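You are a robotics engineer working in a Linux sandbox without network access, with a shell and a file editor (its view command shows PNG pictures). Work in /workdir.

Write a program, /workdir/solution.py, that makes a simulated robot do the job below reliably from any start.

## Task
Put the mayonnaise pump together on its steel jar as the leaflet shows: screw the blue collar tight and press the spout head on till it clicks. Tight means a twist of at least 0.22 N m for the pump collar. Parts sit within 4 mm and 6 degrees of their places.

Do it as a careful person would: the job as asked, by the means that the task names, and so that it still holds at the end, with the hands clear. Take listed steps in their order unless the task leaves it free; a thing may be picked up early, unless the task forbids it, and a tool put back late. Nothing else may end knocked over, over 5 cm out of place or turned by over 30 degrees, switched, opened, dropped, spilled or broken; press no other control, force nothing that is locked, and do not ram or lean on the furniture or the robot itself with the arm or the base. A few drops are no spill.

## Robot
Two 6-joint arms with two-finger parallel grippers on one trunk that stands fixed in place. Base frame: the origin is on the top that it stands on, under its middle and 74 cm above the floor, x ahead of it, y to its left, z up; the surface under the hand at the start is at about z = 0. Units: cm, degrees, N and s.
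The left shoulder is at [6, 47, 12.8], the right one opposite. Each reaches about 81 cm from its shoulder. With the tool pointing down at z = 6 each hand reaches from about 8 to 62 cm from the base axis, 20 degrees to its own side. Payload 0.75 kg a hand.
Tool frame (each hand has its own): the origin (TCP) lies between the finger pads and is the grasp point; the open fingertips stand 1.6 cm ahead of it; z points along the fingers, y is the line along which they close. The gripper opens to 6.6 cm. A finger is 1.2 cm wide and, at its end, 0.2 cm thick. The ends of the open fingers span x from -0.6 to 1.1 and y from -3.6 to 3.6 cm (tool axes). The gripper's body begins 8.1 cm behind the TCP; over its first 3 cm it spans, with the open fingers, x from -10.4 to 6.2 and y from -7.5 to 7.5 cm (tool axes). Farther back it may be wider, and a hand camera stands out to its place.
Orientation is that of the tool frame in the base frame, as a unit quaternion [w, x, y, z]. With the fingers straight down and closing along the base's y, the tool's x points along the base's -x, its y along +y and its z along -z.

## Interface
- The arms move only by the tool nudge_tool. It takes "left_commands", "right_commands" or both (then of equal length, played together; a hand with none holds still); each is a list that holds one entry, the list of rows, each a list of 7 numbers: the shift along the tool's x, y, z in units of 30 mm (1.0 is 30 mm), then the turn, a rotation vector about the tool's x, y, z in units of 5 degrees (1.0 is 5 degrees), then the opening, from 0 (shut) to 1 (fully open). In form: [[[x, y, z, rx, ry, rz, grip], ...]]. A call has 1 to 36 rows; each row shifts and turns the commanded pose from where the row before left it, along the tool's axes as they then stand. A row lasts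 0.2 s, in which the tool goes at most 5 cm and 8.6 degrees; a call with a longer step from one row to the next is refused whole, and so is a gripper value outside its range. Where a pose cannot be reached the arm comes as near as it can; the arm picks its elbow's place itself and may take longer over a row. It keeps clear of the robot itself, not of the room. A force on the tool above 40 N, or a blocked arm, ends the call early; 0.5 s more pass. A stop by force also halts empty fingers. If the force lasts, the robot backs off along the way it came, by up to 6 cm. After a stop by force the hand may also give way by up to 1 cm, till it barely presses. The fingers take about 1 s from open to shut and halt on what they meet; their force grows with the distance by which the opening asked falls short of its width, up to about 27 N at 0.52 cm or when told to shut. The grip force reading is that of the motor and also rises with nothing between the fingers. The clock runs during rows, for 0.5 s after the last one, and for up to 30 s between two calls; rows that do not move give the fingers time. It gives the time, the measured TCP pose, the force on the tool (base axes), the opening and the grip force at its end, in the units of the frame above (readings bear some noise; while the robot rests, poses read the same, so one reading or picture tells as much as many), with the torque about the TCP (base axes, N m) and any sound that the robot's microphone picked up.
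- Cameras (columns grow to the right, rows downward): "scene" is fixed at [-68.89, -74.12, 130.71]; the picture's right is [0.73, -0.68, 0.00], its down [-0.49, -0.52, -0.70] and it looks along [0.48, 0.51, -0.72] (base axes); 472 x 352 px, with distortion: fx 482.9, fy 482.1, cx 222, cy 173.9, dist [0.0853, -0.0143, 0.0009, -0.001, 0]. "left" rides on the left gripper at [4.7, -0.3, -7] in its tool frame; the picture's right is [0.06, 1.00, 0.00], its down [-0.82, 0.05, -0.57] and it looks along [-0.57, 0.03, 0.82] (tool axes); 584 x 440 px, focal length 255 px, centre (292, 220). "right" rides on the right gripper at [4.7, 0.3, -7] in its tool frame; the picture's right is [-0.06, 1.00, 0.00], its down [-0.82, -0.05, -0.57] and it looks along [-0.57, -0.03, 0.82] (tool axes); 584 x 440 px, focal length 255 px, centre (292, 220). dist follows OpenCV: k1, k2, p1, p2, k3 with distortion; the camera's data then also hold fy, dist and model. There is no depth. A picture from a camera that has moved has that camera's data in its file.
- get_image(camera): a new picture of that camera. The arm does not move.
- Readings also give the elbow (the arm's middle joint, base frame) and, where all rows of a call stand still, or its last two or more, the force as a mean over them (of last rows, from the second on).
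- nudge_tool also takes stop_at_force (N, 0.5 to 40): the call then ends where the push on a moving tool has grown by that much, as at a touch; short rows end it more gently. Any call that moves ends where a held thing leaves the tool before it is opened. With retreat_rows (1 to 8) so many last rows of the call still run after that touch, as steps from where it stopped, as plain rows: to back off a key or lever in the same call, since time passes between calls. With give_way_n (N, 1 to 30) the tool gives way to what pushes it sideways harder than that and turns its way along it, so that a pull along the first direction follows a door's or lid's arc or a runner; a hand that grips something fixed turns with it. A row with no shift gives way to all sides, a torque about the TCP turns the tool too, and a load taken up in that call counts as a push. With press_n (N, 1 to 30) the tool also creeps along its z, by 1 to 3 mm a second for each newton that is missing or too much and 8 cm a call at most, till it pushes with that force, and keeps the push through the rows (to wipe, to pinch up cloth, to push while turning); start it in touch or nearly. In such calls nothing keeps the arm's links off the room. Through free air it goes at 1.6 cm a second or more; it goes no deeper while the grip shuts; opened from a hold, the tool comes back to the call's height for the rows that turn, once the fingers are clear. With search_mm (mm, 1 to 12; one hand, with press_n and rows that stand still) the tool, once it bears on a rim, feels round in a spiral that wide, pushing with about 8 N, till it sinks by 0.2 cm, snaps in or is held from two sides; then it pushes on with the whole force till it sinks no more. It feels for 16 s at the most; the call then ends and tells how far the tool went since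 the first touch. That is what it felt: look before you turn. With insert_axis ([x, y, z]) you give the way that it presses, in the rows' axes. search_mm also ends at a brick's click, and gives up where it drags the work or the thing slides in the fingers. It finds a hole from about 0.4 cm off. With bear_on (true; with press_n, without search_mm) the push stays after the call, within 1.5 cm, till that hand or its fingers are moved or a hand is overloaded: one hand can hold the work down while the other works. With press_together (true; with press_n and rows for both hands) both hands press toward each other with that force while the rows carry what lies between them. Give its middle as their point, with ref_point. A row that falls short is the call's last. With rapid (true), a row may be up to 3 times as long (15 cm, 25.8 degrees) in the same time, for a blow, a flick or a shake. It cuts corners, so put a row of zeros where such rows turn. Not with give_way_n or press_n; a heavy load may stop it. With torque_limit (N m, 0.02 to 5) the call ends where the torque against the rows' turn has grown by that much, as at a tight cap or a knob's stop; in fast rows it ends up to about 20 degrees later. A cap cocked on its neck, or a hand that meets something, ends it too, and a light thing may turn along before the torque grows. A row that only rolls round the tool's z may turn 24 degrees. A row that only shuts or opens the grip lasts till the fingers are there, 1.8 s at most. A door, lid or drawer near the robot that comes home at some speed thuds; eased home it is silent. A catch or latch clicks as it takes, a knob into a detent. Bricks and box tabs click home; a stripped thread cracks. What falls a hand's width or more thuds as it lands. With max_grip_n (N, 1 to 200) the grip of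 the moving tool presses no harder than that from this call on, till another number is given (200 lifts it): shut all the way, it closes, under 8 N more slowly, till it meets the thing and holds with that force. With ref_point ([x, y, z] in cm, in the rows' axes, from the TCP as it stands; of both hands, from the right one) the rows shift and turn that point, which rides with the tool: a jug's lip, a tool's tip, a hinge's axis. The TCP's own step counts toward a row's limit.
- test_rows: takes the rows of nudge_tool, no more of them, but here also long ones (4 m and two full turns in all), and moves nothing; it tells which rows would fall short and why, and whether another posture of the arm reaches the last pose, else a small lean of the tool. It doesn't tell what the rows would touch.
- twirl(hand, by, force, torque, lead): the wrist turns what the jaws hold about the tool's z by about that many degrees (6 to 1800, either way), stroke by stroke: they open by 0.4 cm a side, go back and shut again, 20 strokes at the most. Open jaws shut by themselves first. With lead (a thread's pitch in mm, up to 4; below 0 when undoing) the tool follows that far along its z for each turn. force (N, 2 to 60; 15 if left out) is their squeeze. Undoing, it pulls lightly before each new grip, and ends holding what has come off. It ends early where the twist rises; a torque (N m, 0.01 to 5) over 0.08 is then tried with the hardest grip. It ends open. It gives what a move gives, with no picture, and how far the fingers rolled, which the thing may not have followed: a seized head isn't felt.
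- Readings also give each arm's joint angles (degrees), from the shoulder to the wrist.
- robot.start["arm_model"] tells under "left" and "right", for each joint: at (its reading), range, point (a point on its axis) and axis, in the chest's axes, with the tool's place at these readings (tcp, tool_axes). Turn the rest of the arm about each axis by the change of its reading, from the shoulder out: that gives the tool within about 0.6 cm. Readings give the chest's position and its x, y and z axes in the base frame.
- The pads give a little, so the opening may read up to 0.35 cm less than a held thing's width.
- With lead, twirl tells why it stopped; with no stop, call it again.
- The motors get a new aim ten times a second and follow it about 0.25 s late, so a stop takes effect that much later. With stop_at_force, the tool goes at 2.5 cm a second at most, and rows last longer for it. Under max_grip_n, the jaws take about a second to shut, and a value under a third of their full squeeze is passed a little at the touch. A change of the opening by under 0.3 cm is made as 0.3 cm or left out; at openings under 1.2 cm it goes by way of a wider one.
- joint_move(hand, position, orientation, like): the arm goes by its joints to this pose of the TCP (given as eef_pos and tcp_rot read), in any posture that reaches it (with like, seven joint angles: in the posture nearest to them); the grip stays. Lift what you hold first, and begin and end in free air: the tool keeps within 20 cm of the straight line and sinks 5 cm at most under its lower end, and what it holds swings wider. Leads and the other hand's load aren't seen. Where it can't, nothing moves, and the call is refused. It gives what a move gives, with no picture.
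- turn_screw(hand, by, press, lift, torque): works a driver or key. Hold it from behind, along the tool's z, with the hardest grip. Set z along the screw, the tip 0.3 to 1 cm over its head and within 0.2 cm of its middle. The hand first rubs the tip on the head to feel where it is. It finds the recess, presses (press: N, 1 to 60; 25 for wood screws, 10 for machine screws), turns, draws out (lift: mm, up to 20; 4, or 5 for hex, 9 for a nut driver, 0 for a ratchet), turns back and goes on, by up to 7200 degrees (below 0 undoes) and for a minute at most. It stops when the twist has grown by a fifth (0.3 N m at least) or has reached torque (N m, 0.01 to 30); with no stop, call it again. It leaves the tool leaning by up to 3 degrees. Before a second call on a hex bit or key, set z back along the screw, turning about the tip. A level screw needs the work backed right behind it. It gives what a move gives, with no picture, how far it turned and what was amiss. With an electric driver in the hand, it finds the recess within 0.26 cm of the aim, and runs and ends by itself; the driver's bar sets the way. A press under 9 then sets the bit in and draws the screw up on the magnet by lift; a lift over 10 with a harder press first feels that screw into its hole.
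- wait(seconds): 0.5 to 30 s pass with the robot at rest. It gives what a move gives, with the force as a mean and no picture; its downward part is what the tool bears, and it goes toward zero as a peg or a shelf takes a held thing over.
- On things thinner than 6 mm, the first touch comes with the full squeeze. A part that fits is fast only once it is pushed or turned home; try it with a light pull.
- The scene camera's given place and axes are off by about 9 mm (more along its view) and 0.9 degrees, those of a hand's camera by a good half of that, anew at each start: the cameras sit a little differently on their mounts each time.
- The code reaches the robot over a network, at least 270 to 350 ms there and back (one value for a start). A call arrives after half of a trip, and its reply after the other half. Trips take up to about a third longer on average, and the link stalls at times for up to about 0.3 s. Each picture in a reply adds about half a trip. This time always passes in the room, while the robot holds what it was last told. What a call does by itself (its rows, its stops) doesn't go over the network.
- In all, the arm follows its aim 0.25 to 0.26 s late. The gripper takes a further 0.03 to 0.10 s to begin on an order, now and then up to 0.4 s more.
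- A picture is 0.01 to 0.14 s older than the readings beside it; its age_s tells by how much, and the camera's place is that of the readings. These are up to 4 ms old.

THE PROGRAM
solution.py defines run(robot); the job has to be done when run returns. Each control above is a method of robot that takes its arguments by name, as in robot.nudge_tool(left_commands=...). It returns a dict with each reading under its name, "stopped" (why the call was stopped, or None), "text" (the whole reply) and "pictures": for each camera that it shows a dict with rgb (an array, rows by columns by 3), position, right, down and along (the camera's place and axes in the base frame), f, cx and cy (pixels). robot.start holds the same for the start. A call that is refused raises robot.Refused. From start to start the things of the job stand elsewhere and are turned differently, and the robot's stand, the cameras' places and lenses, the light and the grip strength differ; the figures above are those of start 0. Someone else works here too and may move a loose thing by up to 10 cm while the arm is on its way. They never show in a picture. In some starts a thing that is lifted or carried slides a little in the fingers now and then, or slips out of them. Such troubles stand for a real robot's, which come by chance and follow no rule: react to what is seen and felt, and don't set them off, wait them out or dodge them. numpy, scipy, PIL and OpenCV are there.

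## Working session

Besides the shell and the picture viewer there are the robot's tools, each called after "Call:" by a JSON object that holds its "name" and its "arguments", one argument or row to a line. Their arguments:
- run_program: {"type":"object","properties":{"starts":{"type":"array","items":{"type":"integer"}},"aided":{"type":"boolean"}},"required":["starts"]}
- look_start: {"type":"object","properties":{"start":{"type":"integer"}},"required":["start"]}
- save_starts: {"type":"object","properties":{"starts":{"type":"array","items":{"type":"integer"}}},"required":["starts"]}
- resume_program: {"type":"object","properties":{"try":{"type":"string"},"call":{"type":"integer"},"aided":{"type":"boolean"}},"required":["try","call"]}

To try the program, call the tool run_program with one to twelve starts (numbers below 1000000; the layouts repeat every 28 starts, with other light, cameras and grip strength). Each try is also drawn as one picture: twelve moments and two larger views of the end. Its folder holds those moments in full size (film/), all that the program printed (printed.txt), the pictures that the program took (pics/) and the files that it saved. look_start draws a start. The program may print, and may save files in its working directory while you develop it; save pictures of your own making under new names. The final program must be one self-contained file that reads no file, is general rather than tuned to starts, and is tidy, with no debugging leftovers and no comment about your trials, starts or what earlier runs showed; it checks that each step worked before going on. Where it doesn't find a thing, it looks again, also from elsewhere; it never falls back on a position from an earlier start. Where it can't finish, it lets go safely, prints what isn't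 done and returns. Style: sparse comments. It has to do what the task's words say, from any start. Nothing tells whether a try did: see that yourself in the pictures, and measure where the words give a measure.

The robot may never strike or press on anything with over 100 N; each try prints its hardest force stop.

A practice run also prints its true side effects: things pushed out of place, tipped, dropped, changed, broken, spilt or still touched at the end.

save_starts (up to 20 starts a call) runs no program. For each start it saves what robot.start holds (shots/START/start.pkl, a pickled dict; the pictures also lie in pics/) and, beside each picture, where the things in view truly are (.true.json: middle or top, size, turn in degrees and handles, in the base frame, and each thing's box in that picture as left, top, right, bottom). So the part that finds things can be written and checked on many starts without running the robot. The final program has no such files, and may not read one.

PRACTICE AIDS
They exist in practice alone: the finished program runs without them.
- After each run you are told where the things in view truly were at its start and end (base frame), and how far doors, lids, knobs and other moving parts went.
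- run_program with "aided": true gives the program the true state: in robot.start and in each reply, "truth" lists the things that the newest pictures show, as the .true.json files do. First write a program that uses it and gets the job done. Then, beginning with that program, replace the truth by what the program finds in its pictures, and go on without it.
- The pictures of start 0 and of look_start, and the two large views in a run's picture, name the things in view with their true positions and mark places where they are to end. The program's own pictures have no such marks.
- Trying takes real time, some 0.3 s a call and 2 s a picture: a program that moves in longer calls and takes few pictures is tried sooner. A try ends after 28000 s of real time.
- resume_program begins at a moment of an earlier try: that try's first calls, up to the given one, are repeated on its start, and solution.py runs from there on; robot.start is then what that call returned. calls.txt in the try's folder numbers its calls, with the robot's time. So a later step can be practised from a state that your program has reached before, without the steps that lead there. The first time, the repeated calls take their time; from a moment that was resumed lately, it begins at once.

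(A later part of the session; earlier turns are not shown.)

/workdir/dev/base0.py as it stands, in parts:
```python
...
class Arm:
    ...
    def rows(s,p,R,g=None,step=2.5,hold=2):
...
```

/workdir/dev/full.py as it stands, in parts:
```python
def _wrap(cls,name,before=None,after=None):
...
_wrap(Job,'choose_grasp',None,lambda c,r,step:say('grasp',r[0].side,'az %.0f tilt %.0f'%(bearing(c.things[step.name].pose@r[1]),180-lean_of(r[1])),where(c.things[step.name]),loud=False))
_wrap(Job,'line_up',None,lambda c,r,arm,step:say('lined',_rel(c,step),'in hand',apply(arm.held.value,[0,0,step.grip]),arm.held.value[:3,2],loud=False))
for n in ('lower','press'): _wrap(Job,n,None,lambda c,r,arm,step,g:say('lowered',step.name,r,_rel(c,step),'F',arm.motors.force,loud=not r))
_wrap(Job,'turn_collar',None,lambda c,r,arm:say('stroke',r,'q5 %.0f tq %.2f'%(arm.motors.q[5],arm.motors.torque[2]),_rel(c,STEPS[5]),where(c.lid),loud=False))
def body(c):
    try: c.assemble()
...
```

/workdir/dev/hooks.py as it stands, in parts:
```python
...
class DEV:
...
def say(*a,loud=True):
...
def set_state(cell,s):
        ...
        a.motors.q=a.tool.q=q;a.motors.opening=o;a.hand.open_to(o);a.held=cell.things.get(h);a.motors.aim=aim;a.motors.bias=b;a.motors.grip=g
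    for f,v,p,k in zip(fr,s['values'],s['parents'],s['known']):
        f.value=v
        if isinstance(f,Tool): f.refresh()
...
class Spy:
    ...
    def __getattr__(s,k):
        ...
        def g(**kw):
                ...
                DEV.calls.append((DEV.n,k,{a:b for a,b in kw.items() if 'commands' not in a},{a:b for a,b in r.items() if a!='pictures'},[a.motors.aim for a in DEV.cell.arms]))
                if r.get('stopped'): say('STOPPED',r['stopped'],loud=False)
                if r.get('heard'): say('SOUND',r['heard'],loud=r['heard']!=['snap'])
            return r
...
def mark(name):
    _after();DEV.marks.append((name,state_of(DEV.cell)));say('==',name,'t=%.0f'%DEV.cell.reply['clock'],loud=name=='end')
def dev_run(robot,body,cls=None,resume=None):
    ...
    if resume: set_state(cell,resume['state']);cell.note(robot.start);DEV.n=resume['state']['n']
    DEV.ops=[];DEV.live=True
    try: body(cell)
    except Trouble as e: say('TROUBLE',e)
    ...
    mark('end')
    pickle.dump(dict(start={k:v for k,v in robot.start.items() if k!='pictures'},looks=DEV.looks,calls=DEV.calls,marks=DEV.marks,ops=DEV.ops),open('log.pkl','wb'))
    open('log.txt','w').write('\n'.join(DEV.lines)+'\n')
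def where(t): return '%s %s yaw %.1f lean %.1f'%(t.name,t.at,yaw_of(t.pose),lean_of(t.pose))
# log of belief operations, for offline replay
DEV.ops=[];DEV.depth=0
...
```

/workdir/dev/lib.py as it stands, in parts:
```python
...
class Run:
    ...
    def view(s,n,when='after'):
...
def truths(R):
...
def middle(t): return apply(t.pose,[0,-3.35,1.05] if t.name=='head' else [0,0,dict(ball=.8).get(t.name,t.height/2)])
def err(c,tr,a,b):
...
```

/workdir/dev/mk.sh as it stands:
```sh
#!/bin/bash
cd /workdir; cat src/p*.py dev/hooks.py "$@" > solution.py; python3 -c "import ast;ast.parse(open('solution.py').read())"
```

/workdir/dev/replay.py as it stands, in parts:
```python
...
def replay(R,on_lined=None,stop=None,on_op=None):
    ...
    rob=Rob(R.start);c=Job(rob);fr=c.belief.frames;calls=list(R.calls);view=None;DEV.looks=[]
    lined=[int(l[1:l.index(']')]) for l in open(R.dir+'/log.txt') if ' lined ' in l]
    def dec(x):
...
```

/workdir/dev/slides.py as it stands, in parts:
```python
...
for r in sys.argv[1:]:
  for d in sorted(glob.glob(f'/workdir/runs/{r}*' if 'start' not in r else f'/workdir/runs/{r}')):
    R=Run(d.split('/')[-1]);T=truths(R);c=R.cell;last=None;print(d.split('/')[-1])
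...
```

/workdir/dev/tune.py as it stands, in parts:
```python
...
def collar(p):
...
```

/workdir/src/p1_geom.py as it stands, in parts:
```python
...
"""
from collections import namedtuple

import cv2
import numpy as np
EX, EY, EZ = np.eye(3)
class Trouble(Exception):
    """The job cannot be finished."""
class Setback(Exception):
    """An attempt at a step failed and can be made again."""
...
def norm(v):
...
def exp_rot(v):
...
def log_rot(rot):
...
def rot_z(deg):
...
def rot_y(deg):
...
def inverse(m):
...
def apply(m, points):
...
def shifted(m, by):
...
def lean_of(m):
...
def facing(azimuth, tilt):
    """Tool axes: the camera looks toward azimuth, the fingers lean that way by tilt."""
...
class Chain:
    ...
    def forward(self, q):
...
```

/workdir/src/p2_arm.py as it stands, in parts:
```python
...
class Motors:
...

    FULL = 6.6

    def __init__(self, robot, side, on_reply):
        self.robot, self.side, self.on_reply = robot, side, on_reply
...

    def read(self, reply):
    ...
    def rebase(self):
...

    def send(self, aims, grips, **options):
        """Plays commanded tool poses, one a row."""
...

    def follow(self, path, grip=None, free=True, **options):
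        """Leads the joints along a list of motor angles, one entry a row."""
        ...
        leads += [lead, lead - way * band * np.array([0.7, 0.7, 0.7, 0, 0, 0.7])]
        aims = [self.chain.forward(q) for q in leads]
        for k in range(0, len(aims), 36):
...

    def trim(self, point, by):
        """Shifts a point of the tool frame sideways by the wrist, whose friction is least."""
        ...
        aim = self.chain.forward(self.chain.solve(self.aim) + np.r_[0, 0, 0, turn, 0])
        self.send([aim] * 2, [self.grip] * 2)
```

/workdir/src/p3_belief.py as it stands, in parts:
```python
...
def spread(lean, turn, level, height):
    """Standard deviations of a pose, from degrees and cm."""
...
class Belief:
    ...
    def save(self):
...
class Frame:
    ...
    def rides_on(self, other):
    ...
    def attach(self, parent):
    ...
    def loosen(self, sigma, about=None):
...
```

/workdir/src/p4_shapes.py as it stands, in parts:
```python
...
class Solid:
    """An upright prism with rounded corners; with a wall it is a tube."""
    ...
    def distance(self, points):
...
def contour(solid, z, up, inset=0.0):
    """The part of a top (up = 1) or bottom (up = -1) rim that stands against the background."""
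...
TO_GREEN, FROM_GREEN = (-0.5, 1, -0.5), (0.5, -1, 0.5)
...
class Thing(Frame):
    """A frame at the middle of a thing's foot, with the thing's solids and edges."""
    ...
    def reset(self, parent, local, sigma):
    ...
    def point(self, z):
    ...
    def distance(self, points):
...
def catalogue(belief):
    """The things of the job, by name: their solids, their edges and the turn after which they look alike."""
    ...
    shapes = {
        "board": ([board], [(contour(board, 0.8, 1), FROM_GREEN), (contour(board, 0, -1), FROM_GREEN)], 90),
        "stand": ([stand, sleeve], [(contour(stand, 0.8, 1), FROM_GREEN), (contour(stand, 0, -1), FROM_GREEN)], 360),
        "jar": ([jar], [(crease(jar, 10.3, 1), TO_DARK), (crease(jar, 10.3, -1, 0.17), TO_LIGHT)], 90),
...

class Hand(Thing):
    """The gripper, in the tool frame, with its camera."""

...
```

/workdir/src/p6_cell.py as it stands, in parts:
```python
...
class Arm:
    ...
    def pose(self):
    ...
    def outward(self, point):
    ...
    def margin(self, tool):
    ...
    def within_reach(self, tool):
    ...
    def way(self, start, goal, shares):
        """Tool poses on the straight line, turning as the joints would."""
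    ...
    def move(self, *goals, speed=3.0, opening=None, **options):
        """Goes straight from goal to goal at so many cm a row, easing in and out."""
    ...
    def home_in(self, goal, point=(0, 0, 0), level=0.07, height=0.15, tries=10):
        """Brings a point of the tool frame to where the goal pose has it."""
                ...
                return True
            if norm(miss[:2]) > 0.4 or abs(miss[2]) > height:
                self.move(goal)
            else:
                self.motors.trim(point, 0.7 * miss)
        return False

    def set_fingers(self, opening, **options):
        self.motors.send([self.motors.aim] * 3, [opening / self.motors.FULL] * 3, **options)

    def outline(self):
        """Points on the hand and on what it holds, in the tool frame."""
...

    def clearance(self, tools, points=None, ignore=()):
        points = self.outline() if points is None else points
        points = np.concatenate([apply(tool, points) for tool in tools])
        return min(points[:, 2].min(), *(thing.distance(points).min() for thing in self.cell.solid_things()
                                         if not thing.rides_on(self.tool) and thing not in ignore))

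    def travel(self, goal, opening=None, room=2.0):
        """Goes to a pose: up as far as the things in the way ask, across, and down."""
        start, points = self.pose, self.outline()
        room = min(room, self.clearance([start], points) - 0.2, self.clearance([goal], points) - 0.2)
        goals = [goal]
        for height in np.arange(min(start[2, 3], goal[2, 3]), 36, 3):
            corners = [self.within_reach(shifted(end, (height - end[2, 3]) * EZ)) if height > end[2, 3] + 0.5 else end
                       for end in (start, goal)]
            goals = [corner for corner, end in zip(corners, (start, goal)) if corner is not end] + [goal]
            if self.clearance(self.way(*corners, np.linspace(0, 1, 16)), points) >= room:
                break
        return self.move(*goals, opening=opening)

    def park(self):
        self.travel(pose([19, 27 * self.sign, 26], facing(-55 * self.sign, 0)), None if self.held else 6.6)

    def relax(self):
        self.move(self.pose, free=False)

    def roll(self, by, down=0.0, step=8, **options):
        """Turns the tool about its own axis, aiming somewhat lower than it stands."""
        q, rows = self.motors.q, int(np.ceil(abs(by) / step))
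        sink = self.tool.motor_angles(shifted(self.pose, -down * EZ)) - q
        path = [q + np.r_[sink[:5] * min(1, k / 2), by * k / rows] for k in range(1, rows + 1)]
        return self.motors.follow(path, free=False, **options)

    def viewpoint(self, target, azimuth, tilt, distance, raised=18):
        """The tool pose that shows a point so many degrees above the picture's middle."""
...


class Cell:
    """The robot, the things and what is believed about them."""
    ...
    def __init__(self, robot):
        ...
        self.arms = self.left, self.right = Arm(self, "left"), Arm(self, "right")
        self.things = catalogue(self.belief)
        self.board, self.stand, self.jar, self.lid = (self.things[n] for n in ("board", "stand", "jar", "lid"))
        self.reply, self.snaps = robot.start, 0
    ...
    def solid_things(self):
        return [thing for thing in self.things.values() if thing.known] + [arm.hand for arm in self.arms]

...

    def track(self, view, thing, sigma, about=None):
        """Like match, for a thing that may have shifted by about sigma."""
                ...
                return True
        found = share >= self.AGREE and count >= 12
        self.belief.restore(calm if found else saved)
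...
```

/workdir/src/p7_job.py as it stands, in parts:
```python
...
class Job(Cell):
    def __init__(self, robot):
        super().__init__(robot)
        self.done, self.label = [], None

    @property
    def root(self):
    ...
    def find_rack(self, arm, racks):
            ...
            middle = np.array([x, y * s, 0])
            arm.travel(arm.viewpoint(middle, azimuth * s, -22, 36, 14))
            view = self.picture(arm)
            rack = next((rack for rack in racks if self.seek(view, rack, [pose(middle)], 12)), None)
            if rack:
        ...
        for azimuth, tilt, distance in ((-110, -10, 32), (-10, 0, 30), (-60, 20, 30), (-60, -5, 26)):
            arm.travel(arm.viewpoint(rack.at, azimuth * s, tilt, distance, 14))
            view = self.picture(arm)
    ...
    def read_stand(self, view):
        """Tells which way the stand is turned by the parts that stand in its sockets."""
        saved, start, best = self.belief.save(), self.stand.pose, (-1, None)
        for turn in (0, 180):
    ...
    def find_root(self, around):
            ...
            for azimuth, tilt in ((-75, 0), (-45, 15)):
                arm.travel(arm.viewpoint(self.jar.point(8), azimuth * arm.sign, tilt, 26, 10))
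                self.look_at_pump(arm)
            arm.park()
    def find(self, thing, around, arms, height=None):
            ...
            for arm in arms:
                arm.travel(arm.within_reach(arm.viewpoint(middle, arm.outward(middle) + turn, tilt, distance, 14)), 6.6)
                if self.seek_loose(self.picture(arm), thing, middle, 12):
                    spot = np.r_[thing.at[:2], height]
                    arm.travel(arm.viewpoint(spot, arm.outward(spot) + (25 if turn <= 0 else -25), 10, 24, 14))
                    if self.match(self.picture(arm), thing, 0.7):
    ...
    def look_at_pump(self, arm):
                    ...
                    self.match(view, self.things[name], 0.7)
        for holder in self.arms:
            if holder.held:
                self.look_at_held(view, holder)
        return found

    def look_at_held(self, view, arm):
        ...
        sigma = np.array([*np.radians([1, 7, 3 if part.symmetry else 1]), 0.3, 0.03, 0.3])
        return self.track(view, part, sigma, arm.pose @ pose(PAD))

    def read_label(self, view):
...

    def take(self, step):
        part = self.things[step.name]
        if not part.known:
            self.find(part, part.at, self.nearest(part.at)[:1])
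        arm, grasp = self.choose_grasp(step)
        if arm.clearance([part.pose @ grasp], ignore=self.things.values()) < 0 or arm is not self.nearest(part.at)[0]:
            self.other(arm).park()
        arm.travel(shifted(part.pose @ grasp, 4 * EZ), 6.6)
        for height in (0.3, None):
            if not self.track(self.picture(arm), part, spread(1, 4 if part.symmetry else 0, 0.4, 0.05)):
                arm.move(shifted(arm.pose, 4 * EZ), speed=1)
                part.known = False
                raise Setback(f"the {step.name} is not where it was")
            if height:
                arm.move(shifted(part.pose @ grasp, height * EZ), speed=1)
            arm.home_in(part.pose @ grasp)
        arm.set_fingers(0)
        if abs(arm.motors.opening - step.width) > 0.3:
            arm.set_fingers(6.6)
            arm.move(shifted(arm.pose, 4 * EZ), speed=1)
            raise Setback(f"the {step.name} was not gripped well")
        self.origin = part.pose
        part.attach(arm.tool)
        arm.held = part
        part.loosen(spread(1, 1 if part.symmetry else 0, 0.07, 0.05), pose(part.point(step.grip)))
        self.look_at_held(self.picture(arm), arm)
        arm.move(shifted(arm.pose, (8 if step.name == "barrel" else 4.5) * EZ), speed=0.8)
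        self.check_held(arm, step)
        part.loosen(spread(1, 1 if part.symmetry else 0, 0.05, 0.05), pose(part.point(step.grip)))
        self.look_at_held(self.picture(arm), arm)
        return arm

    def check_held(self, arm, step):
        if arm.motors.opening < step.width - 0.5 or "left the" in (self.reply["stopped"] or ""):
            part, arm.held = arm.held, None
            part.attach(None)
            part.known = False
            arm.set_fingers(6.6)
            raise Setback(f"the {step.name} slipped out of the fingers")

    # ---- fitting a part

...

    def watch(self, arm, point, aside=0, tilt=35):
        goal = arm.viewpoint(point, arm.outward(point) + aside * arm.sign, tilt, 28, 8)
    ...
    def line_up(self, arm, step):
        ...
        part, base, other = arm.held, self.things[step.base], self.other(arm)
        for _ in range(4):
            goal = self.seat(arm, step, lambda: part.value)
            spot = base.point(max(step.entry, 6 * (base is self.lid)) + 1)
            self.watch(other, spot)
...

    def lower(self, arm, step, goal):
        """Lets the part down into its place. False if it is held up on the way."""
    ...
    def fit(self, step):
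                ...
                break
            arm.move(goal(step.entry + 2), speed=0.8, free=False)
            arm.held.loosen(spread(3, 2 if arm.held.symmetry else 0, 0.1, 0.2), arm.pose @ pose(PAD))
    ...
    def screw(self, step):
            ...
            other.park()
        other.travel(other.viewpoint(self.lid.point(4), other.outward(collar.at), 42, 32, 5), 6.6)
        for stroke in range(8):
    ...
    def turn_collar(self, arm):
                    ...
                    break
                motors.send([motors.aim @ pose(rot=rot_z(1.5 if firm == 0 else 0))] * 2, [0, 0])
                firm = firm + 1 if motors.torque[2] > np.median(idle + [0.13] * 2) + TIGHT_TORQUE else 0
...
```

```bash
cd /workdir/dev; cat > live.py <<'E'
from lib import *
E={}
for r in sys.argv[1:]:
  for d in sorted(glob.glob(f'/workdir/runs/{r}*' if 'start' not in r else f'/workdir/runs/{r}')):
    R=Run(d.split('/')[-1]);T=truths(R)
    for line in open(R.dir+'/log.txt'):
        if ' lined ' in line:
            n=int(line[1:line.index(']')]);l=[l for l in R.looks if l['n']<=n][-1];set_state(R.cell,l['after']);h=[a.held.name for a in R.cell.arms if a.held][0]
            e=err(R.cell,T[l['n']],h,'jar' if h=='lid' else 'lid');E.setdefault(h,[]).append((d.split('start')[-1],n,e))
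for h,v in E.items():
    e=np.array([x[2] for x in v]);print('%-8s'%h,len(e),'mean',np.nanmean(e,0),'sd',np.nanstd(e,0),' '.join('%s@%d%s'%x for x in v if norm(x[2][:2])>.25 or abs(x[2][2])>.35))
E
python3 live.py 019; python3 - <<'E'
from replay import *
R=Run('019_start33');T=truths(R)
def on(c,n,name,view):
    if name in('look_at_pump','look_at_held') and n>38:
        l=R.by[n];print(n,l['side'][0],err(c,T[n],'lid','jar'),l['fits'][-4:])
replay(R,stop=70,on_op=on)
E
```

```text
lid      5 mean [0.02 0.08 0.14] sd [0.08 0.09 0.05] 21@87[0.17 0.23 0.14]
barrel   5 mean [0.   0.04 0.01] sd [0.02 0.06 0.07] 
ball     5 mean [0.02 0.01 0.01] sd [0.04 0.07 0.02] 
spring   5 mean [0.03 0.06 0.02] sd [0.05 0.05 0.05] 
plunger  5 mean [-0.01 -0.    0.05] sd [0.02 0.05 0.03] 
collar   8 mean [-0.01 -0.    0.02] sd [0.05 0.03 0.04] 
head     5 mean [0.06 0.79 0.74] sd [0.04 0.95 0.95] 21@437[0.05 1.83 2.25] 21@459[0.14 2.06 1.47]
39 l [-0.58 -0.25  0.05] [('left hand', 0.94, 94), ('board', 1.0, 42), ('stand', 0.89, 17), ('jar', 1.0, 78)]
52 l [-0.5  -0.11  0.1 ] [('board', 1.0, 28), ('lid', 1.0, 84)]
54 l [-0.45 -0.12  0.08] [('board', 1.0, 21), ('lid', 0.99, 83)]
57 r [-0.85 -0.08  0.1 ] [('jar', 0.74, 32), ('jar', 0.77, 33), ('lid', 0.87, 53), ('lid', 0.9, 55)]
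58 l [-0.85 -0.08  0.1 ] [('board', 0.0, 0), ('jar', 0.0, 0), ('jar', 0.0, 0), ('lid', 0.98, 81)]
60 r [-0.87 -0.17  0.15] [('right hand', 0.92, 92), ('stand', 1.0, 26), ('jar', 0.98, 41), ('lid', 1.0, 30)]
62 r [-0.91 -0.06  0.16] [('stand', 1.0, 26), ('jar', 0.72, 29), ('jar', 0.72, 29), ('lid', 1.0, 27)]
63 l [-0.91 -0.06  0.16] [('board', 0.0, 0), ('jar', 0.0, 0), ('jar', 0.0, 0), ('lid', 0.96, 80)]
```

```bash
cd /workdir; python3 - <<'E'
import re
s=open('src/p2_arm.py').read()
s=s.replace("    FULL = 6.6\n","    FULL = 6.6\n    DROOP = np.array([1.6, 2.2, 3.6, 2.6, 2.6, 2.6])\n")
a=s.index("    def send(self");b=s.index("    def follow(self")
s=s[:a]+'''    def send(self, aims, grip, **options):
        """Plays commanded tool poses, one a row, or more rows where a step is too long for one."""
        rows, self.grip = [], grip
        for aim in aims:
            step = inverse(self.aim) @ aim
            turn, shift = log_rot(step[:3, :3]), step[:3, 3]
            count = 1 + int(max(norm(shift) / 4.8, np.degrees(norm(turn)) / 8.4))
            for k in range(count):
                along = exp_rot(-turn * k / count) @ shift / count
                rows.append([float(v) for v in (*along / 3, *np.degrees(turn) / count / 5, grip)])
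            self.aim = aim
        for k in range(0, len(rows), 36):
            reply = self.robot.nudge_tool(**{self.side + "_commands": [rows[k:k + 36]]}, **options)
            self.on_reply(reply)
            if reply["stopped"]:
                self.rebase()
                break
        return reply

'''+s[b:]
a=s.index("        aims = [self.chain.forward(q) for q in leads]");b=s.index("    def trim(")
s=s[:a]+'''        reply = self.send([self.chain.forward(q) for q in leads], grip, **options)
        if free and not reply["stopped"]:
            lag = lead - self.q
            went = (way * (self.q - before) > 0.04) | (len(path) > 3) & (way != 0)
            bound = np.clip(self.bias, lag - band + 0.1 * (way > 0), lag + band - 0.1 * (way < 0))
            bias = np.where(went, lag - way * band, bound)
            if (abs(bias) < self.DROOP + 1).all():
                self.bias = bias.clip(-self.DROOP, self.DROOP)
        return reply

'''+s[b:]
s=s.replace("self.send([aim] * 2, [self.grip] * 2)","return self.send([aim] * 2, self.grip)")
open('src/p2_arm.py','w').write(s)

s=open('src/p4_shapes.py').read()
s=s.replace("(contour(board, 0, -1), FROM_GREEN)], 90)","(contour(board, 0, -1), FROM_GREEN)], 180)").replace("(contour(stand, 0, -1), FROM_GREEN)], 360)","(contour(stand, 0, -1), FROM_GREEN)], 180)")
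s=s.replace('''class Hand(Thing):''','''def trunk(belief):
    """The robot's own fixed parts: the pedestals, and the post that leans back from the middle one."""
    pedestals = [Solid(5.5, 0, 9)] + [Solid(8, 0, 18, at=(6, y)) for y in (47, -47)]
    parts = Thing(belief, "pedestals", pedestals, []), Thing(belief, "post", [Solid(3.2, 0, 45)], [])
    for part, place in zip(parts, (pose(), pose([0, 0, 7], rot_y(-25.5)))):
        part.reset(None, place, np.zeros(6))
    return list(parts)


class Hand(Thing):''')
open('src/p4_shapes.py','w').write(s)

s=open('src/p6_cell.py').read()
s=s.replace("self.motors.send([self.motors.aim] * 3, [opening / self.motors.FULL] * 3, **options)","self.motors.send([self.motors.aim] * 3, opening / self.motors.FULL)").replace("def set_fingers(self, opening, **options)","def set_fingers(self, opening)")
s=s.replace('''            if norm(miss[:2]) > 0.4 or abs(miss[2]) > height:
                self.move(goal)
            else:
                self.motors.trim(point, 0.7 * miss)
        return False
''','''            coarse = norm(miss[:2]) > 0.4 or abs(miss[2]) > height
            if (self.move(goal, speed=1) if coarse else self.motors.trim(point, 0.7 * miss))["stopped"]:
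                break
        return norm(apply(goal, point) - apply(self.pose, point)) < 0.3
''')
a=s.index("    def clearance(self");b=s.index("    def relax(self")
s=s[:a]+'''    def clearance(self, tools, points=None, ignore=()):
        """The least gap to the table and the things; the robot keeps 2 cm more from itself."""
        points = self.outline() if points is None else points
        points = np.concatenate([apply(tool, points) for tool in tools])
        own = self.cell.trunk + [self.cell.other(self).hand]
        return min(points[:, 2].min(), *(thing.distance(points).min() - 2 * (thing in own)
                                         for thing in self.cell.solid_things()
                                         if not thing.rides_on(self.tool) and thing not in ignore))

    def travel(self, goal, opening=None, room=2.0):
        """Goes to a pose: up as far as the things in the way ask, across, and down. False if it does not get there."""
        start, points = self.pose, self.outline()
        room = min(room, self.clearance([start], points) - 0.2, self.clearance([goal], points) - 0.2)
        routes = []
        for height in np.arange(min(start[2, 3], goal[2, 3]), 36, 3):
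            corners = [self.within_reach(shifted(end, (height - end[2, 3]) * EZ)) if height > end[2, 3] + 0.5 else end
                       for end in (start, goal)]
            legs = zip([start, *corners], [*corners, goal], (4, 16, 4))
            gap = self.clearance([tool for a, b, n in legs for tool in self.way(a, b, np.linspace(0, 1, n))], points)
            routes.append((gap, [corner for corner, end in zip(corners, (start, goal)) if corner is not end]))
            if gap >= room:
                break
        corners = max(routes, key=lambda route: route[0])[1] if routes else []
        if self.move(*corners, goal, opening=opening)["stopped"]:
            return False
        if norm((goal - self.pose)[:3, 3]) > 1:
            self.move(goal, speed=1.5)
        return norm((goal - self.pose)[:3, 3]) < 1

    def park(self):
        self.travel(pose([19, 27 * self.sign, 26], facing(-55 * self.sign, 0)), None if self.held else 6.6)

'''+s[b:]
a=s.index("    def viewpoint(self");b=s.index("class Cell:")
s=s[:a]+'''    def viewpoint(self, target, azimuth, tilt, distance, raised):
        """The tool pose that shows a point so many degrees above the picture's middle."""
        rot = facing(azimuth, tilt)
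        sight = rot @ rot_y(raised - 35)[:, 2]
        return pose(target - distance * sight - rot @ self.hand.camera.value[:3, 3], rot)

    def face(self, target, azimuth, tilt, distance, raised=14):
        """Goes to the nearest such viewpoint that is within reach and clear of everything."""
        changes = sorted(product(range(-60, 61, 10), range(-20, 31, 10), (0, -3, 3, -6, 6, 10)),
                         key=lambda c: (c[0] / 20) ** 2 + (c[1] / 10) ** 2 + (c[2] / 4) ** 2)
        points = self.outline()
        for turn, lean, back in changes:
            goal = self.viewpoint(target, azimuth + turn, tilt + lean, distance + back, raised)
            if self.margin(goal) > 7 and self.clearance([goal], points) > 2.5:
                if norm((goal - self.pose)[:3, 3]) > 2 or self.motors.opening < 6:
                    self.travel(goal, None if self.held else 6.6)
                return


'''+s[b:]
s=s.replace("        self.things = catalogue(self.belief)\n","        self.things, self.trunk = catalogue(self.belief), trunk(self.belief)\n")
s=s.replace("if thing.known] + [arm.hand for arm in self.arms]","if thing.known] + self.trunk + [arm.hand for arm in self.arms]")
open('src/p6_cell.py','w').write(s)
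s=open('src/p1_geom.py').read()
s=s.replace("from collections import namedtuple\n","from collections import namedtuple\nfrom itertools import product\n");open('src/p1_geom.py','w').write(s)

s=open('src/p7_job.py').read()
s=s.replace("arm.travel(arm.viewpoint(middle, azimuth * s, -22, 36, 14))","arm.face(middle, azimuth * s, -22, 36)")
s=s.replace("self.seek(view, rack, [pose(middle)], 12))","self.seek(view, rack, [pose(middle)], 12, 0.8))")
s=s.replace("arm.travel(arm.viewpoint(rack.at, azimuth * s, tilt, distance, 14))","arm.face(rack.at, azimuth * s, tilt, distance)")
s=s.replace("arm.travel(arm.viewpoint(self.jar.point(8), azimuth * arm.sign, tilt, 26, 10))","arm.face(self.jar.point(8), azimuth * arm.sign, tilt, 26, 10)")
s=s.replace("arm.travel(arm.within_reach(arm.viewpoint(middle, arm.outward(middle) + turn, tilt, distance, 14)), 6.6)","arm.face(middle, arm.outward(middle) + turn, tilt, distance)")
s=s.replace("arm.travel(arm.viewpoint(spot, arm.outward(spot) + (25 if turn <= 0 else -25), 10, 24, 14))","arm.face(spot, arm.outward(spot) + (25 if turn <= 0 else -25), 10, 24)")
s=s.replace("other.travel(other.viewpoint(self.lid.point(4), other.outward(collar.at), 42, 32, 5), 6.6)","other.face(self.lid.point(4), other.outward(collar.at), 42, 32, 5)")
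s=s.replace("motors.send([motors.aim @ pose(rot=rot_z(1.5 if firm == 0 else 0))] * 2, [0, 0])","motors.send([motors.aim @ pose(rot=rot_z(1.5 if firm == 0 else 0))] * 2, 0)")
s=s.replace("saved, start, best = self.belief.save(), self.stand.pose, (-1, None)","saved, best = self.belief.save(), (-1, None)")
s=s.replace('''        for holder in self.arms:
            if holder.held:
                self.look_at_held(view, holder)
        return found
''','''        for holder in self.arms:
            if holder.held:
                self.look_at_held(view, holder)
        return found
''')
s=s.replace('''        return self.track(view, part, sigma, arm.pose @ pose(PAD))
''','''        found = self.track(view, part, sigma, arm.pose @ pose(PAD), 0.52)
        if view.hand is arm.hand:
            self.held_in_sight = found is not False
''')
s=s.replace("self.done, self.label = [], None","self.done, self.label = [], None\n        self.taken_at = self.taken_as = self.held_in_sight = None")
a=s.index("    def take(self");b=s.index("    # ---- fitting a part")
s=s[:a]+'''    def take(self, step):
        part = self.things[step.name]
        if not part.known:
            self.find(part, part.at, self.nearest(part.at)[:1])
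        arm, grasp = self.choose_grasp(step)
        if arm.clearance([shifted(part.pose @ grasp, z * EZ) for z in (4, 10)], ignore=self.things.values()) < 3:
            self.other(arm).park()
        arrived = arm.travel(shifted(part.pose @ grasp, 4 * EZ), 6.6)
        for height in (0.3, 0):
            if not self.track(self.picture(arm), part, spread(1, 4 if part.symmetry else 0, 0.4, 0.05)):
                part.known = False
                self.back_off(arm, f"the {step.name} is not where it was")
            if arrived and height:
                arrived = not arm.move(shifted(part.pose @ grasp, height * EZ), speed=1)["stopped"]
            if not (arrived and arm.home_in(part.pose @ grasp, PAD)):
                self.back_off(arm, f"the hand did not get to the {step.name}")
        arm.set_fingers(0)
        if abs(arm.motors.opening - step.width) > 0.3:
            self.back_off(arm, f"the {step.name} was not gripped well")
        part.attach(arm.tool)
        arm.held, self.taken_at, self.taken_as = part, arm.pose, part.value
        part.loosen(spread(1, 1 if part.symmetry else 0, 0.07, 0.05), pose(part.point(step.grip)))
        self.look_at_held(self.picture(arm), arm)
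        arm.move(shifted(arm.pose, (8 if step.name == "barrel" else 4.5) * EZ), speed=0.8)
        self.check_held(arm, step)
        part.loosen(spread(1, 1 if part.symmetry else 0, 0.05, 0.05), pose(part.point(step.grip)))
        self.look_at_held(self.picture(arm), arm)
        self.check_hold(arm, step)
        return arm

    def back_off(self, arm, why):
        arm.relax()
        arm.set_fingers(6.6)
        arm.move(shifted(arm.pose, 4 * EZ), speed=1)
        raise Setback(why)

    def check_held(self, arm, step):
        if arm.motors.opening < step.width - 0.6:
            part, arm.held = arm.held, None
            part.attach(None)
            part.known = False
            arm.set_fingers(6.6)
            raise Setback(f"the {step.name} slipped out of the fingers")

    def check_hold(self, arm, step):
        """Puts a flat-footed part back for a new grip if it has slid far in the fingers."""
        slide = inverse(self.taken_as) @ arm.held.value
        far = lean_of(slide) > 12 or norm(apply(slide, [0, 0, step.grip]) - step.grip * EZ) > 0.75
        if step.name not in SOCKETS and (far or not self.held_in_sight):
            self.put_back(arm)
            raise Setback(f"the {step.name} slid in the fingers")

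    def put_back(self, arm):
        part = arm.held
        arm.move(arm.within_reach(shifted(arm.pose, 4 * EZ)), speed=1)
        arm.travel(shifted(self.taken_at, 8 * EZ), room=6)
        for height in (5, 3.5, 2.5, 1.5, 0.9, 0.4, 0):
            goal = shifted(self.taken_at, height * EZ)
            arm.move(goal, speed=0.6, free=height > 4)
            if arm.pose[2, 3] > goal[2, 3] + 0.7:
                break
        arm.relax()
        arm.held = None
        part.reset(None, self.taken_at @ self.taken_as, spread(0.3, 5 if part.symmetry else 0, 0.4, 0.1))
        arm.set_fingers(6.6)
        arm.move(shifted(arm.pose, 4 * EZ), speed=1)

'''+s[b:]
a=s.index("    def watch(self");b=s.index("    def lower(self")
s=s[:a]+'''    def line_up(self, arm, step, thorough):
        """Brings the held part to just over its place, as both cameras see it."""
        part, base, other = arm.held, self.things[step.base], self.other(arm)
        above = max(step.entry, 8.8 * (step.name == "collar"))
        for _ in range(4):
            goal = self.seat(arm, step, lambda: part.value)
            spot = base.point(max(above, 6 * (base is self.lid)) + 1)
            other.face(spot, other.outward(spot), 35, 28, 8)
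            arm.travel(goal(above + 2.5))
            if self.look_together(arm, step):
                if thorough:
                    other.face(spot, other.outward(spot) + 40 * other.sign, 30, 28, 8)
                    self.look_at_pump(other)
                arm.move(goal(above + 0.8), speed=1)
                if self.look_together(arm, step):
                    arm.home_in(goal(above + 0.3), part.value[:3, 3], 0.06)
                    if above > step.entry:
                        arm.move(goal(step.entry + 0.4), speed=0.5)
                        arm.home_in(goal(step.entry + 0.4), part.value[:3, 3], 0.06)
                    return goal
            arm.move(shifted(arm.pose, 3 * EZ), speed=1)
            self.find_root(self.root.at)
        raise Trouble("the jar does not stay in its place")

    def look_together(self, arm, step):
        """Both hands look at the held part over the pump. False if the pump is not there."""
        part = arm.held
        self.check_held(arm, step)
        part.loosen(spread(0.5, 0.5 if part.symmetry else 0, 0.03, 0.03), pose(part.point(step.grip)))
        seen = self.look_at_pump(arm), self.look_at_pump(self.other(arm))
        self.check_held(arm, step)
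        self.check_hold(arm, step)
        return any(seen) or False not in seen

'''+s[b:]
s=s.replace('''        for _ in range(4):
            goal = self.line_up(arm, step)
''','''        for attempt in range(4):
            goal = self.line_up(arm, step, attempt > 0 or step.name == "lid")
''').replace("arm.move(goal(step.entry + 2), speed=0.8, free=False)","arm.move(goal(step.entry + 2.5), speed=0.8, free=False)")
open('src/p7_job.py','w').write(s)
s=open('src/p6_cell.py').read()
s=s.replace("def track(self, view, thing, sigma, about=None):","def track(self, view, thing, sigma, about=None, least=AGREE):").replace("found = share >= self.AGREE and count >= 12","found = share >= least and count >= 12")
open('src/p6_cell.py','w').write(s)
s=open('dev/full.py').read()
s=s.replace("lambda c,r,arm,step:say('lined'","lambda c,r,arm,step,*a:say('lined'")
s=s.replace("def body(c):","""def _bore(c,r,step):
    if step.name in('ball','spring','barrel'):
        arm=c.right;top=c.things['barrel'].point(11.4)
        for d in (0,-40,40,-80,80,-120,120):
            g=arm.viewpoint(top,arm.outward(top)+d,-10,13,25)
            if arm.margin(g)>7 and arm.clearance([g])>2: break
        else: return
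        arm.travel(g);c.look_at_pump(arm);say('bore',step.name,loud=False)
_wrap(Job,'fit',None,_bore)
def body(c):""")
open('dev/full.py','w').write(s)
s=open('dev/hooks.py').read()
s=s.replace("loud=r['heard']!=['snap']","loud=r['heard'] not in('snap',)").replace("loud=name=='end'","loud=False")
s=s[:s.index('# log of belief operations')].replace("DEV.ops=[];DEV.live=True\n    ","").replace(",ops=DEV.ops","")
s=s.replace("    for f,v,p,k in zip(fr,s['values'],s['parents'],s['known']):\n","    for f,v,p,k in zip(fr,s['values'],s['parents'],s['known']):\n")
open('dev/hooks.py','w').write(s)
E
dev/mk.sh dev/full.py; grep -h lined runs/018*/log.txt runs/019*/log.txt | sed 's/.*in hand//' | tr -d '[]' | awk '{d=sqrt(($1-.25)^2+($3-.8)^2); if(d>.2) printf "(%s %s %s) ",$1,$2,$3}'
```

```text
(0.02 -0.01 0.92) (0.64 0.02 0.54) (0.37 0.01 1.13) (0.38 0. 1.08) (0.39 0. 1.07) (0.39 0. 1.06) (0.3 0.02 0.59) (-0.02 0.01 0.89) (0.41 0.02 0.66) 
```

Call:
{"name": "run_program", "arguments": {
  "starts": [12,16,21,36,37,39,41,42],
  "aided": true
}}

```text
start 12: the program ran to its end; ended at 771 s after 383 calls; force stops 0; side effects: none; picture: runs/020_start12/film.png
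truly, at the start (base frame, cm): pump jar middle [14.0, -7.5, 5.2], turned -67.0 degrees; pump lid middle [12.5, 22.2, 2.5], turned -89.0 degrees; pump barrel middle [14.5, -28.1, 6.5], turned -87.0 degrees; pump spring middle [14.2, -22.2, 3.3], turned -87.0 degrees; pump plunger middle [8.0, -28.5, 3.8], turned -87.0 degrees; pump collar middle [2.5, 22.1, 1.9], turned -89.0 degrees; spout head middle [9.2, 11.6, 1.9], turned -89.0 degrees; green t-shirt middle [34.2, -72.8, 4.4], its own corners (two of the hem, then the upper outer ends) [[24.7, -73.7, 0.5], [35.2, -70.8, 0.2], [26.1, -85.7, 1.2], [27.2, -66.8, 0.1]], the middle of its top edge [45.3, -76.0, 0.5], 12% lying open; draining stand middle [11.3, -25.3, 2.7], turned -87.0 degrees
truly, at the end (base frame, cm): pump jar middle [14.0, -7.5, 5.2], turned -67.0 degrees; pump lid middle [14.0, -7.5, 11.2], turned -67.0 degrees; pump plunger middle [14.1, -7.5, 15.3], turned -101.0 degrees; pump collar middle [14.0, -7.5, 13.0], turned -80.0 degrees; spout head middle [11.0, -8.8, 18.2], turned -66.0 degrees; draining stand middle [11.3, -25.3, 2.7], turned -87.0 degrees; draining board middle [9.5, 18.7, 0.4], turned -89.0 degrees; mayonnaise pump leaflet middle [38.1, 5.5, 13.3], turned -84.0 degrees

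start 16: the program ran to its end; ended at 482 s after 234 calls; force stops 0; side effects: mayo spring is still touched; picture: runs/020_start16/film.png
truly, at the start (base frame, cm): pump jar middle [18.6, 3.8, 5.2], turned -54.0 degrees; pump lid middle [20.0, 29.1, 2.5], turned -84.0 degrees; pump barrel middle [20.0, -23.0, 6.5], turned -90.0 degrees; valve ball middle [13.5, -17.0, 2.4], turned -90.0 degrees; pump spring middle [20.0, -17.0, 3.3], turned -90.0 degrees; pump plunger middle [13.5, -23.0, 3.8], turned -90.0 degrees; pump collar middle [10.0, 28.0, 1.9], turned -84.0 degrees; spout head middle [17.7, 18.3, 1.9], turned -84.0 degrees; mayonnaise pump leaflet middle [43.1, 2.7, 13.3], turned -94.0 degrees; draining stand middle [17.0, -20.0, 2.7], turned -90.0 degrees; draining board middle [17.3, 25.3, 0.4], turned -84.0 degrees
truly, at the end (base frame, cm): pump jar middle [18.6, 3.8, 5.2], turned -54.0 degrees; pump lid middle [18.0, 3.4, 11.7], turned -146.0 degrees; pump barrel middle [17.8, 3.2, 8.6], turned -112.0 degrees; pump spring middle [18.4, 2.5, 16.8], turned -81.0 degrees; pump plunger middle [13.4, -22.9, 3.8], turned -89.0 degrees; pump collar middle [10.0, 28.0, 1.9], turned -84.0 degrees; spout head middle [17.7, 18.3, 1.9], turned -84.0 degrees; mayonnaise pump leaflet middle [43.1, 2.7, 13.3], turned -94.0 degrees; draining stand middle [16.8, -19.8, 2.7], turned -89.0 degrees; draining board middle [17.3, 25.3, 0.4], turned -84.0 degrees
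[171] lowered spring False [ 0.12  0.11 11.68] lean 0.5 F [ 2.  11.  30.9]
[189] lowered spring False [ 0.18 -0.05  9.17] lean 0.1 F [2.  3.9 3.3]
[210] lowered spring False [-0.16  0.16 11.88] lean 1.0 F [-0.5  0.6 22.3]
[232] lowered spring False [-0.33  0.22 11.83] lean 1.5 F [ 1.9 10.4 25.1]
[233] TROUBLE the spring does not go into its place

start 21: the program ran to its end; ended at 831 s after 405 calls; force stops 0; side effects: none; picture: runs/020_start21/film.png
truly, at the start (base frame, cm): pump jar middle [13.9, -8.0, 5.2], turned -115.0 degrees; pump lid middle [14.0, 24.5, 2.5], turned -87.0 degrees; pump barrel middle [14.1, -28.0, 6.5], turned -90.0 degrees; pump spring middle [14.1, -22.0, 3.3], turned -90.0 degrees; pump plunger middle [7.6, -28.1, 3.8], turned -90.0 degrees; pump collar middle [4.0, 24.0, 1.9], turned -87.0 degrees; spout head middle [11.2, 13.9, 1.9], turned -87.0 degrees; green t-shirt middle [34.2, -72.8, 4.4], its own corners (two of the hem, then the upper outer ends) [[24.7, -73.7, 0.5], [35.2, -70.8, 0.2], [26.1, -85.7, 1.2], [27.2, -66.8, 0.1]], the middle of its top edge [45.3, -76.0, 0.5], 12% lying open
truly, at the end (base frame, cm): pump jar middle [13.9, -8.0, 5.2], turned -115.0 degrees; pump lid middle [13.9, -8.0, 11.2], turned -114.0 degrees; pump plunger middle [13.8, -8.0, 15.3], turned -61.0 degrees; pump collar middle [13.9, -8.0, 13.0], turned -76.0 degrees; spout head middle [10.7, -6.6, 18.2], turned -114.0 degrees; draining stand middle [11.2, -24.9, 2.7], turned -89.0 degrees; draining board middle [11.2, 20.9, 0.4], turned -87.0 degrees; mayonnaise pump leaflet middle [39.6, -4.2, 13.3], turned -100.0 degrees
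truly, parts that move: brown delivery carton front bottom flap turns from 90 (shut) to 0 (open) degrees: 0 at the start, 0 to 0 on the way, 0 at the end
the head slipped out of the fingers
[366] find head
[370] found head [15.17 13.88  0.8 ] yaw -75.9 lean 0.0

start 36: the program ran to its end; ended at 769 s after 366 calls; force stops 0; side effects: none; picture: runs/020_start36/film.png
truly, at the start (base frame, cm): pump jar middle [18.6, -1.8, 5.2], turned -104.0 degrees; pump lid middle [19.2, 30.7, 2.5], turned -82.0 degrees; pump barrel middle [20.0, -23.0, 6.5], turned -90.0 degrees; valve ball middle [13.5, -17.0, 2.4], turned -90.0 degrees; pump spring middle [20.0, -17.0, 3.3], turned -90.0 degrees; pump plunger middle [13.5, -23.0, 3.8], turned -90.0 degrees; pump collar middle [9.3, 29.3, 1.9], turned -82.0 degrees; spout head middle [17.3, 19.8, 1.9], turned -82.0 degrees; mayonnaise pump leaflet middle [45.9, -1.0, 13.3], turned -101.0 degrees; draining stand middle [17.0, -20.0, 2.7], turned -90.0 degrees; draining board middle [16.7, 26.8, 0.4], turned -82.0 degrees
truly, at the end (base frame, cm): pump jar middle [18.6, -1.8, 5.2], turned -104.0 degrees; pump lid middle [18.6, -1.8, 11.2], turned -105.0 degrees; pump plunger middle [18.5, -1.8, 15.3], turned -90.0 degrees; pump collar middle [18.6, -1.8, 13.0], turned -91.0 degrees; spout head middle [17.3, 19.8, 1.9], turned -82.0 degrees; draining board middle [16.7, 26.8, 0.4], turned -82.0 degrees; draining stand middle [17.1, -19.8, 2.7], turned -90.0 degrees; mayonnaise pump leaflet middle [45.9, -1.0, 13.3], turned -101.0 degrees
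[357] find head
[365] TROUBLE the head was not found

start 37: the program ran to its end; ended at 760 s after 374 calls; force stops 0; side effects: none; picture: runs/020_start37/film.png
truly, at the start (base frame, cm): pump jar middle [13.6, 0.8, 5.2], turned -115.0 degrees; pump lid middle [14.7, 24.2, 2.5], turned -93.0 degrees; pump barrel middle [15.0, -28.0, 6.5], turned -90.0 degrees; pump spring middle [15.0, -22.0, 3.3], turned -90.0 degrees; pump plunger middle [8.5, -28.0, 3.8], turned -90.0 degrees; pump collar middle [4.7, 24.7, 1.9], turned -93.0 degrees; spout head middle [10.7, 13.9, 1.9], turned -93.0 degrees; mayonnaise pump leaflet middle [42.2, -4.0, 13.3], turned -85.0 degrees; draining board middle [11.5, 20.8, 0.4], turned -93.0 degrees; draining stand middle [12.0, -25.0, 2.7], turned -90.0 degrees; green t-shirt middle [34.2, -72.7, 4.4], its own corners (two of the hem, then the upper outer ends) [[24.7, -73.7, 0.5], [35.2, -70.8, 0.2], [26.2, -85.7, 1.2], [27.2, -66.7, 0.1]], the middle of its top edge [45.3, -76.0, 0.5], 12% lying open
truly, at the end (base frame, cm): pump jar middle [13.7, 0.8, 5.2], turned -117.0 degrees; pump lid middle [13.7, 0.7, 11.2], turned -118.0 degrees; pump collar middle [13.7, 0.7, 13.0], turned -96.0 degrees; spout head middle [10.7, 2.2, 18.1], turned -117.0 degrees; draining stand middle [11.9, -24.9, 2.7], turned -89.0 degrees; draining board middle [11.5, 20.8, 0.4], turned -93.0 degrees; mayonnaise pump leaflet middle [42.2, -4.0, 13.3], turned -85.0 degrees

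start 39: the program ran to its end; ended at 749 s after 368 calls; force stops 0; side effects: none; picture: runs/020_start39/film.png
truly, at the start (base frame, cm): pump jar middle [17.1, -0.2, 5.2], turned -62.0 degrees; pump lid middle [18.8, 30.5, 2.5], turned -85.0 degrees; pump barrel middle [20.0, -23.0, 6.5], turned -90.0 degrees; valve ball middle [13.5, -17.0, 2.4], turned -90.0 degrees; pump spring middle [20.0, -17.0, 3.3], turned -90.0 degrees; pump plunger middle [13.5, -23.0, 3.8], turned -90.0 degrees; pump collar middle [8.8, 29.7, 1.9], turned -85.0 degrees; spout head middle [16.3, 19.7, 1.9], turned -85.0 degrees; mayonnaise pump leaflet middle [47.3, -1.7, 13.3], turned -84.0 degrees; draining stand middle [17.0, -20.0, 2.7], turned -90.0 degrees; draining board middle [16.1, 26.7, 0.4], turned -85.0 degrees
truly, at the end (base frame, cm): pump jar middle [17.1, -0.2, 5.2], turned -63.0 degrees; pump lid middle [17.1, -0.2, 11.2], turned -152.0 degrees; pump plunger middle [17.1, -0.2, 15.3], turned -82.0 degrees; pump collar middle [17.1, -0.2, 13.0], turned -94.0 degrees; spout head middle [14.2, -1.7, 18.2], turned -62.0 degrees; draining board middle [16.1, 26.7, 0.4], turned -85.0 degrees; draining stand middle [16.9, -20.0, 2.7], turned -90.0 degrees; mayonnaise pump leaflet middle [47.3, -1.7, 13.3], turned -84.0 degrees

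start 41: the program ran to its end; ended at 729 s after 360 calls; force stops 0; side effects: none; picture: runs/020_start41/film.png
truly, at the start (base frame, cm): pump jar middle [17.0, 4.5, 5.2], turned -103.0 degrees; pump lid middle [19.8, 29.5, 2.5], turned -88.0 degrees; pump barrel middle [20.0, -23.0, 6.5], turned -90.0 degrees; valve ball middle [13.5, -17.0, 2.4], turned -90.0 degrees; pump spring middle [20.0, -17.0, 3.3], turned -90.0 degrees; pump plunger middle [13.5, -23.0, 3.8], turned -90.0 degrees; pump collar middle [9.8, 29.1, 1.9], turned -88.0 degrees; spout head middle [16.9, 18.8, 1.9], turned -88.0 degrees; mayonnaise pump leaflet middle [47.2, -5.8, 13.3], turned -75.0 degrees; draining stand middle [17.0, -20.0, 2.7], turned -90.0 degrees; draining board middle [16.9, 25.8, 0.4], turned -88.0 degrees
truly, at the end (base frame, cm): pump jar middle [17.1, 4.5, 5.2], turned -103.0 degrees; pump lid middle [17.1, 4.4, 11.2], turned -102.0 degrees; pump plunger middle [17.1, 4.4, 15.3], turned -81.0 degrees; pump collar middle [17.1, 4.4, 13.0], turned -98.0 degrees; spout head middle [13.8, 5.0, 18.0], turned -101.0 degrees; draining board middle [16.9, 25.8, 0.4], turned -88.0 degrees; draining stand middle [17.0, -20.0, 2.7], turned -90.0 degrees; mayonnaise pump leaflet middle [47.2, -5.8, 13.3], turned -75.0 degrees

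start 42: the program ran to its end; ended at 755 s after 373 calls; force stops 0; side effects: none; picture: runs/020_start42/film.png
truly, at the start (base frame, cm): pump jar middle [13.6, 2.6, 5.2], turned -54.0 degrees; pump lid middle [14.6, 27.2, 2.5], turned -99.0 degrees; pump barrel middle [15.0, -23.0, 6.5], turned -90.0 degrees; valve ball middle [8.5, -17.0, 2.4], turned -90.0 degrees; pump spring middle [15.0, -17.0, 3.3], turned -90.0 degrees; pump plunger middle [8.5, -23.0, 3.8], turned -90.0 degrees; pump collar middle [4.7, 28.8, 1.9], turned -99.0 degrees; spout head middle [9.7, 17.4, 1.9], turned -99.0 degrees; mayonnaise pump leaflet middle [40.7, 7.8, 13.3], turned -100.0 degrees; draining stand middle [12.0, -20.0, 2.7], turned -90.0 degrees; draining board middle [11.1, 24.2, 0.4], turned -99.0 degrees
truly, at the end (base frame, cm): pump jar middle [13.6, 2.6, 5.2], turned -55.0 degrees; pump lid middle [13.7, 2.5, 11.2], turned -145.0 degrees; pump plunger middle [13.7, 2.4, 15.3], turned -93.0 degrees; pump collar middle [13.7, 2.5, 13.0], turned -106.0 degrees; spout head middle [10.8, 0.6, 18.2], turned -56.0 degrees; draining board middle [11.1, 24.2, 0.4], turned -99.0 degrees; draining stand middle [12.0, -19.9, 2.7], turned -90.0 degrees; mayonnaise pump leaflet middle [40.7, 7.8, 13.3], turned -100.0 degrees
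```

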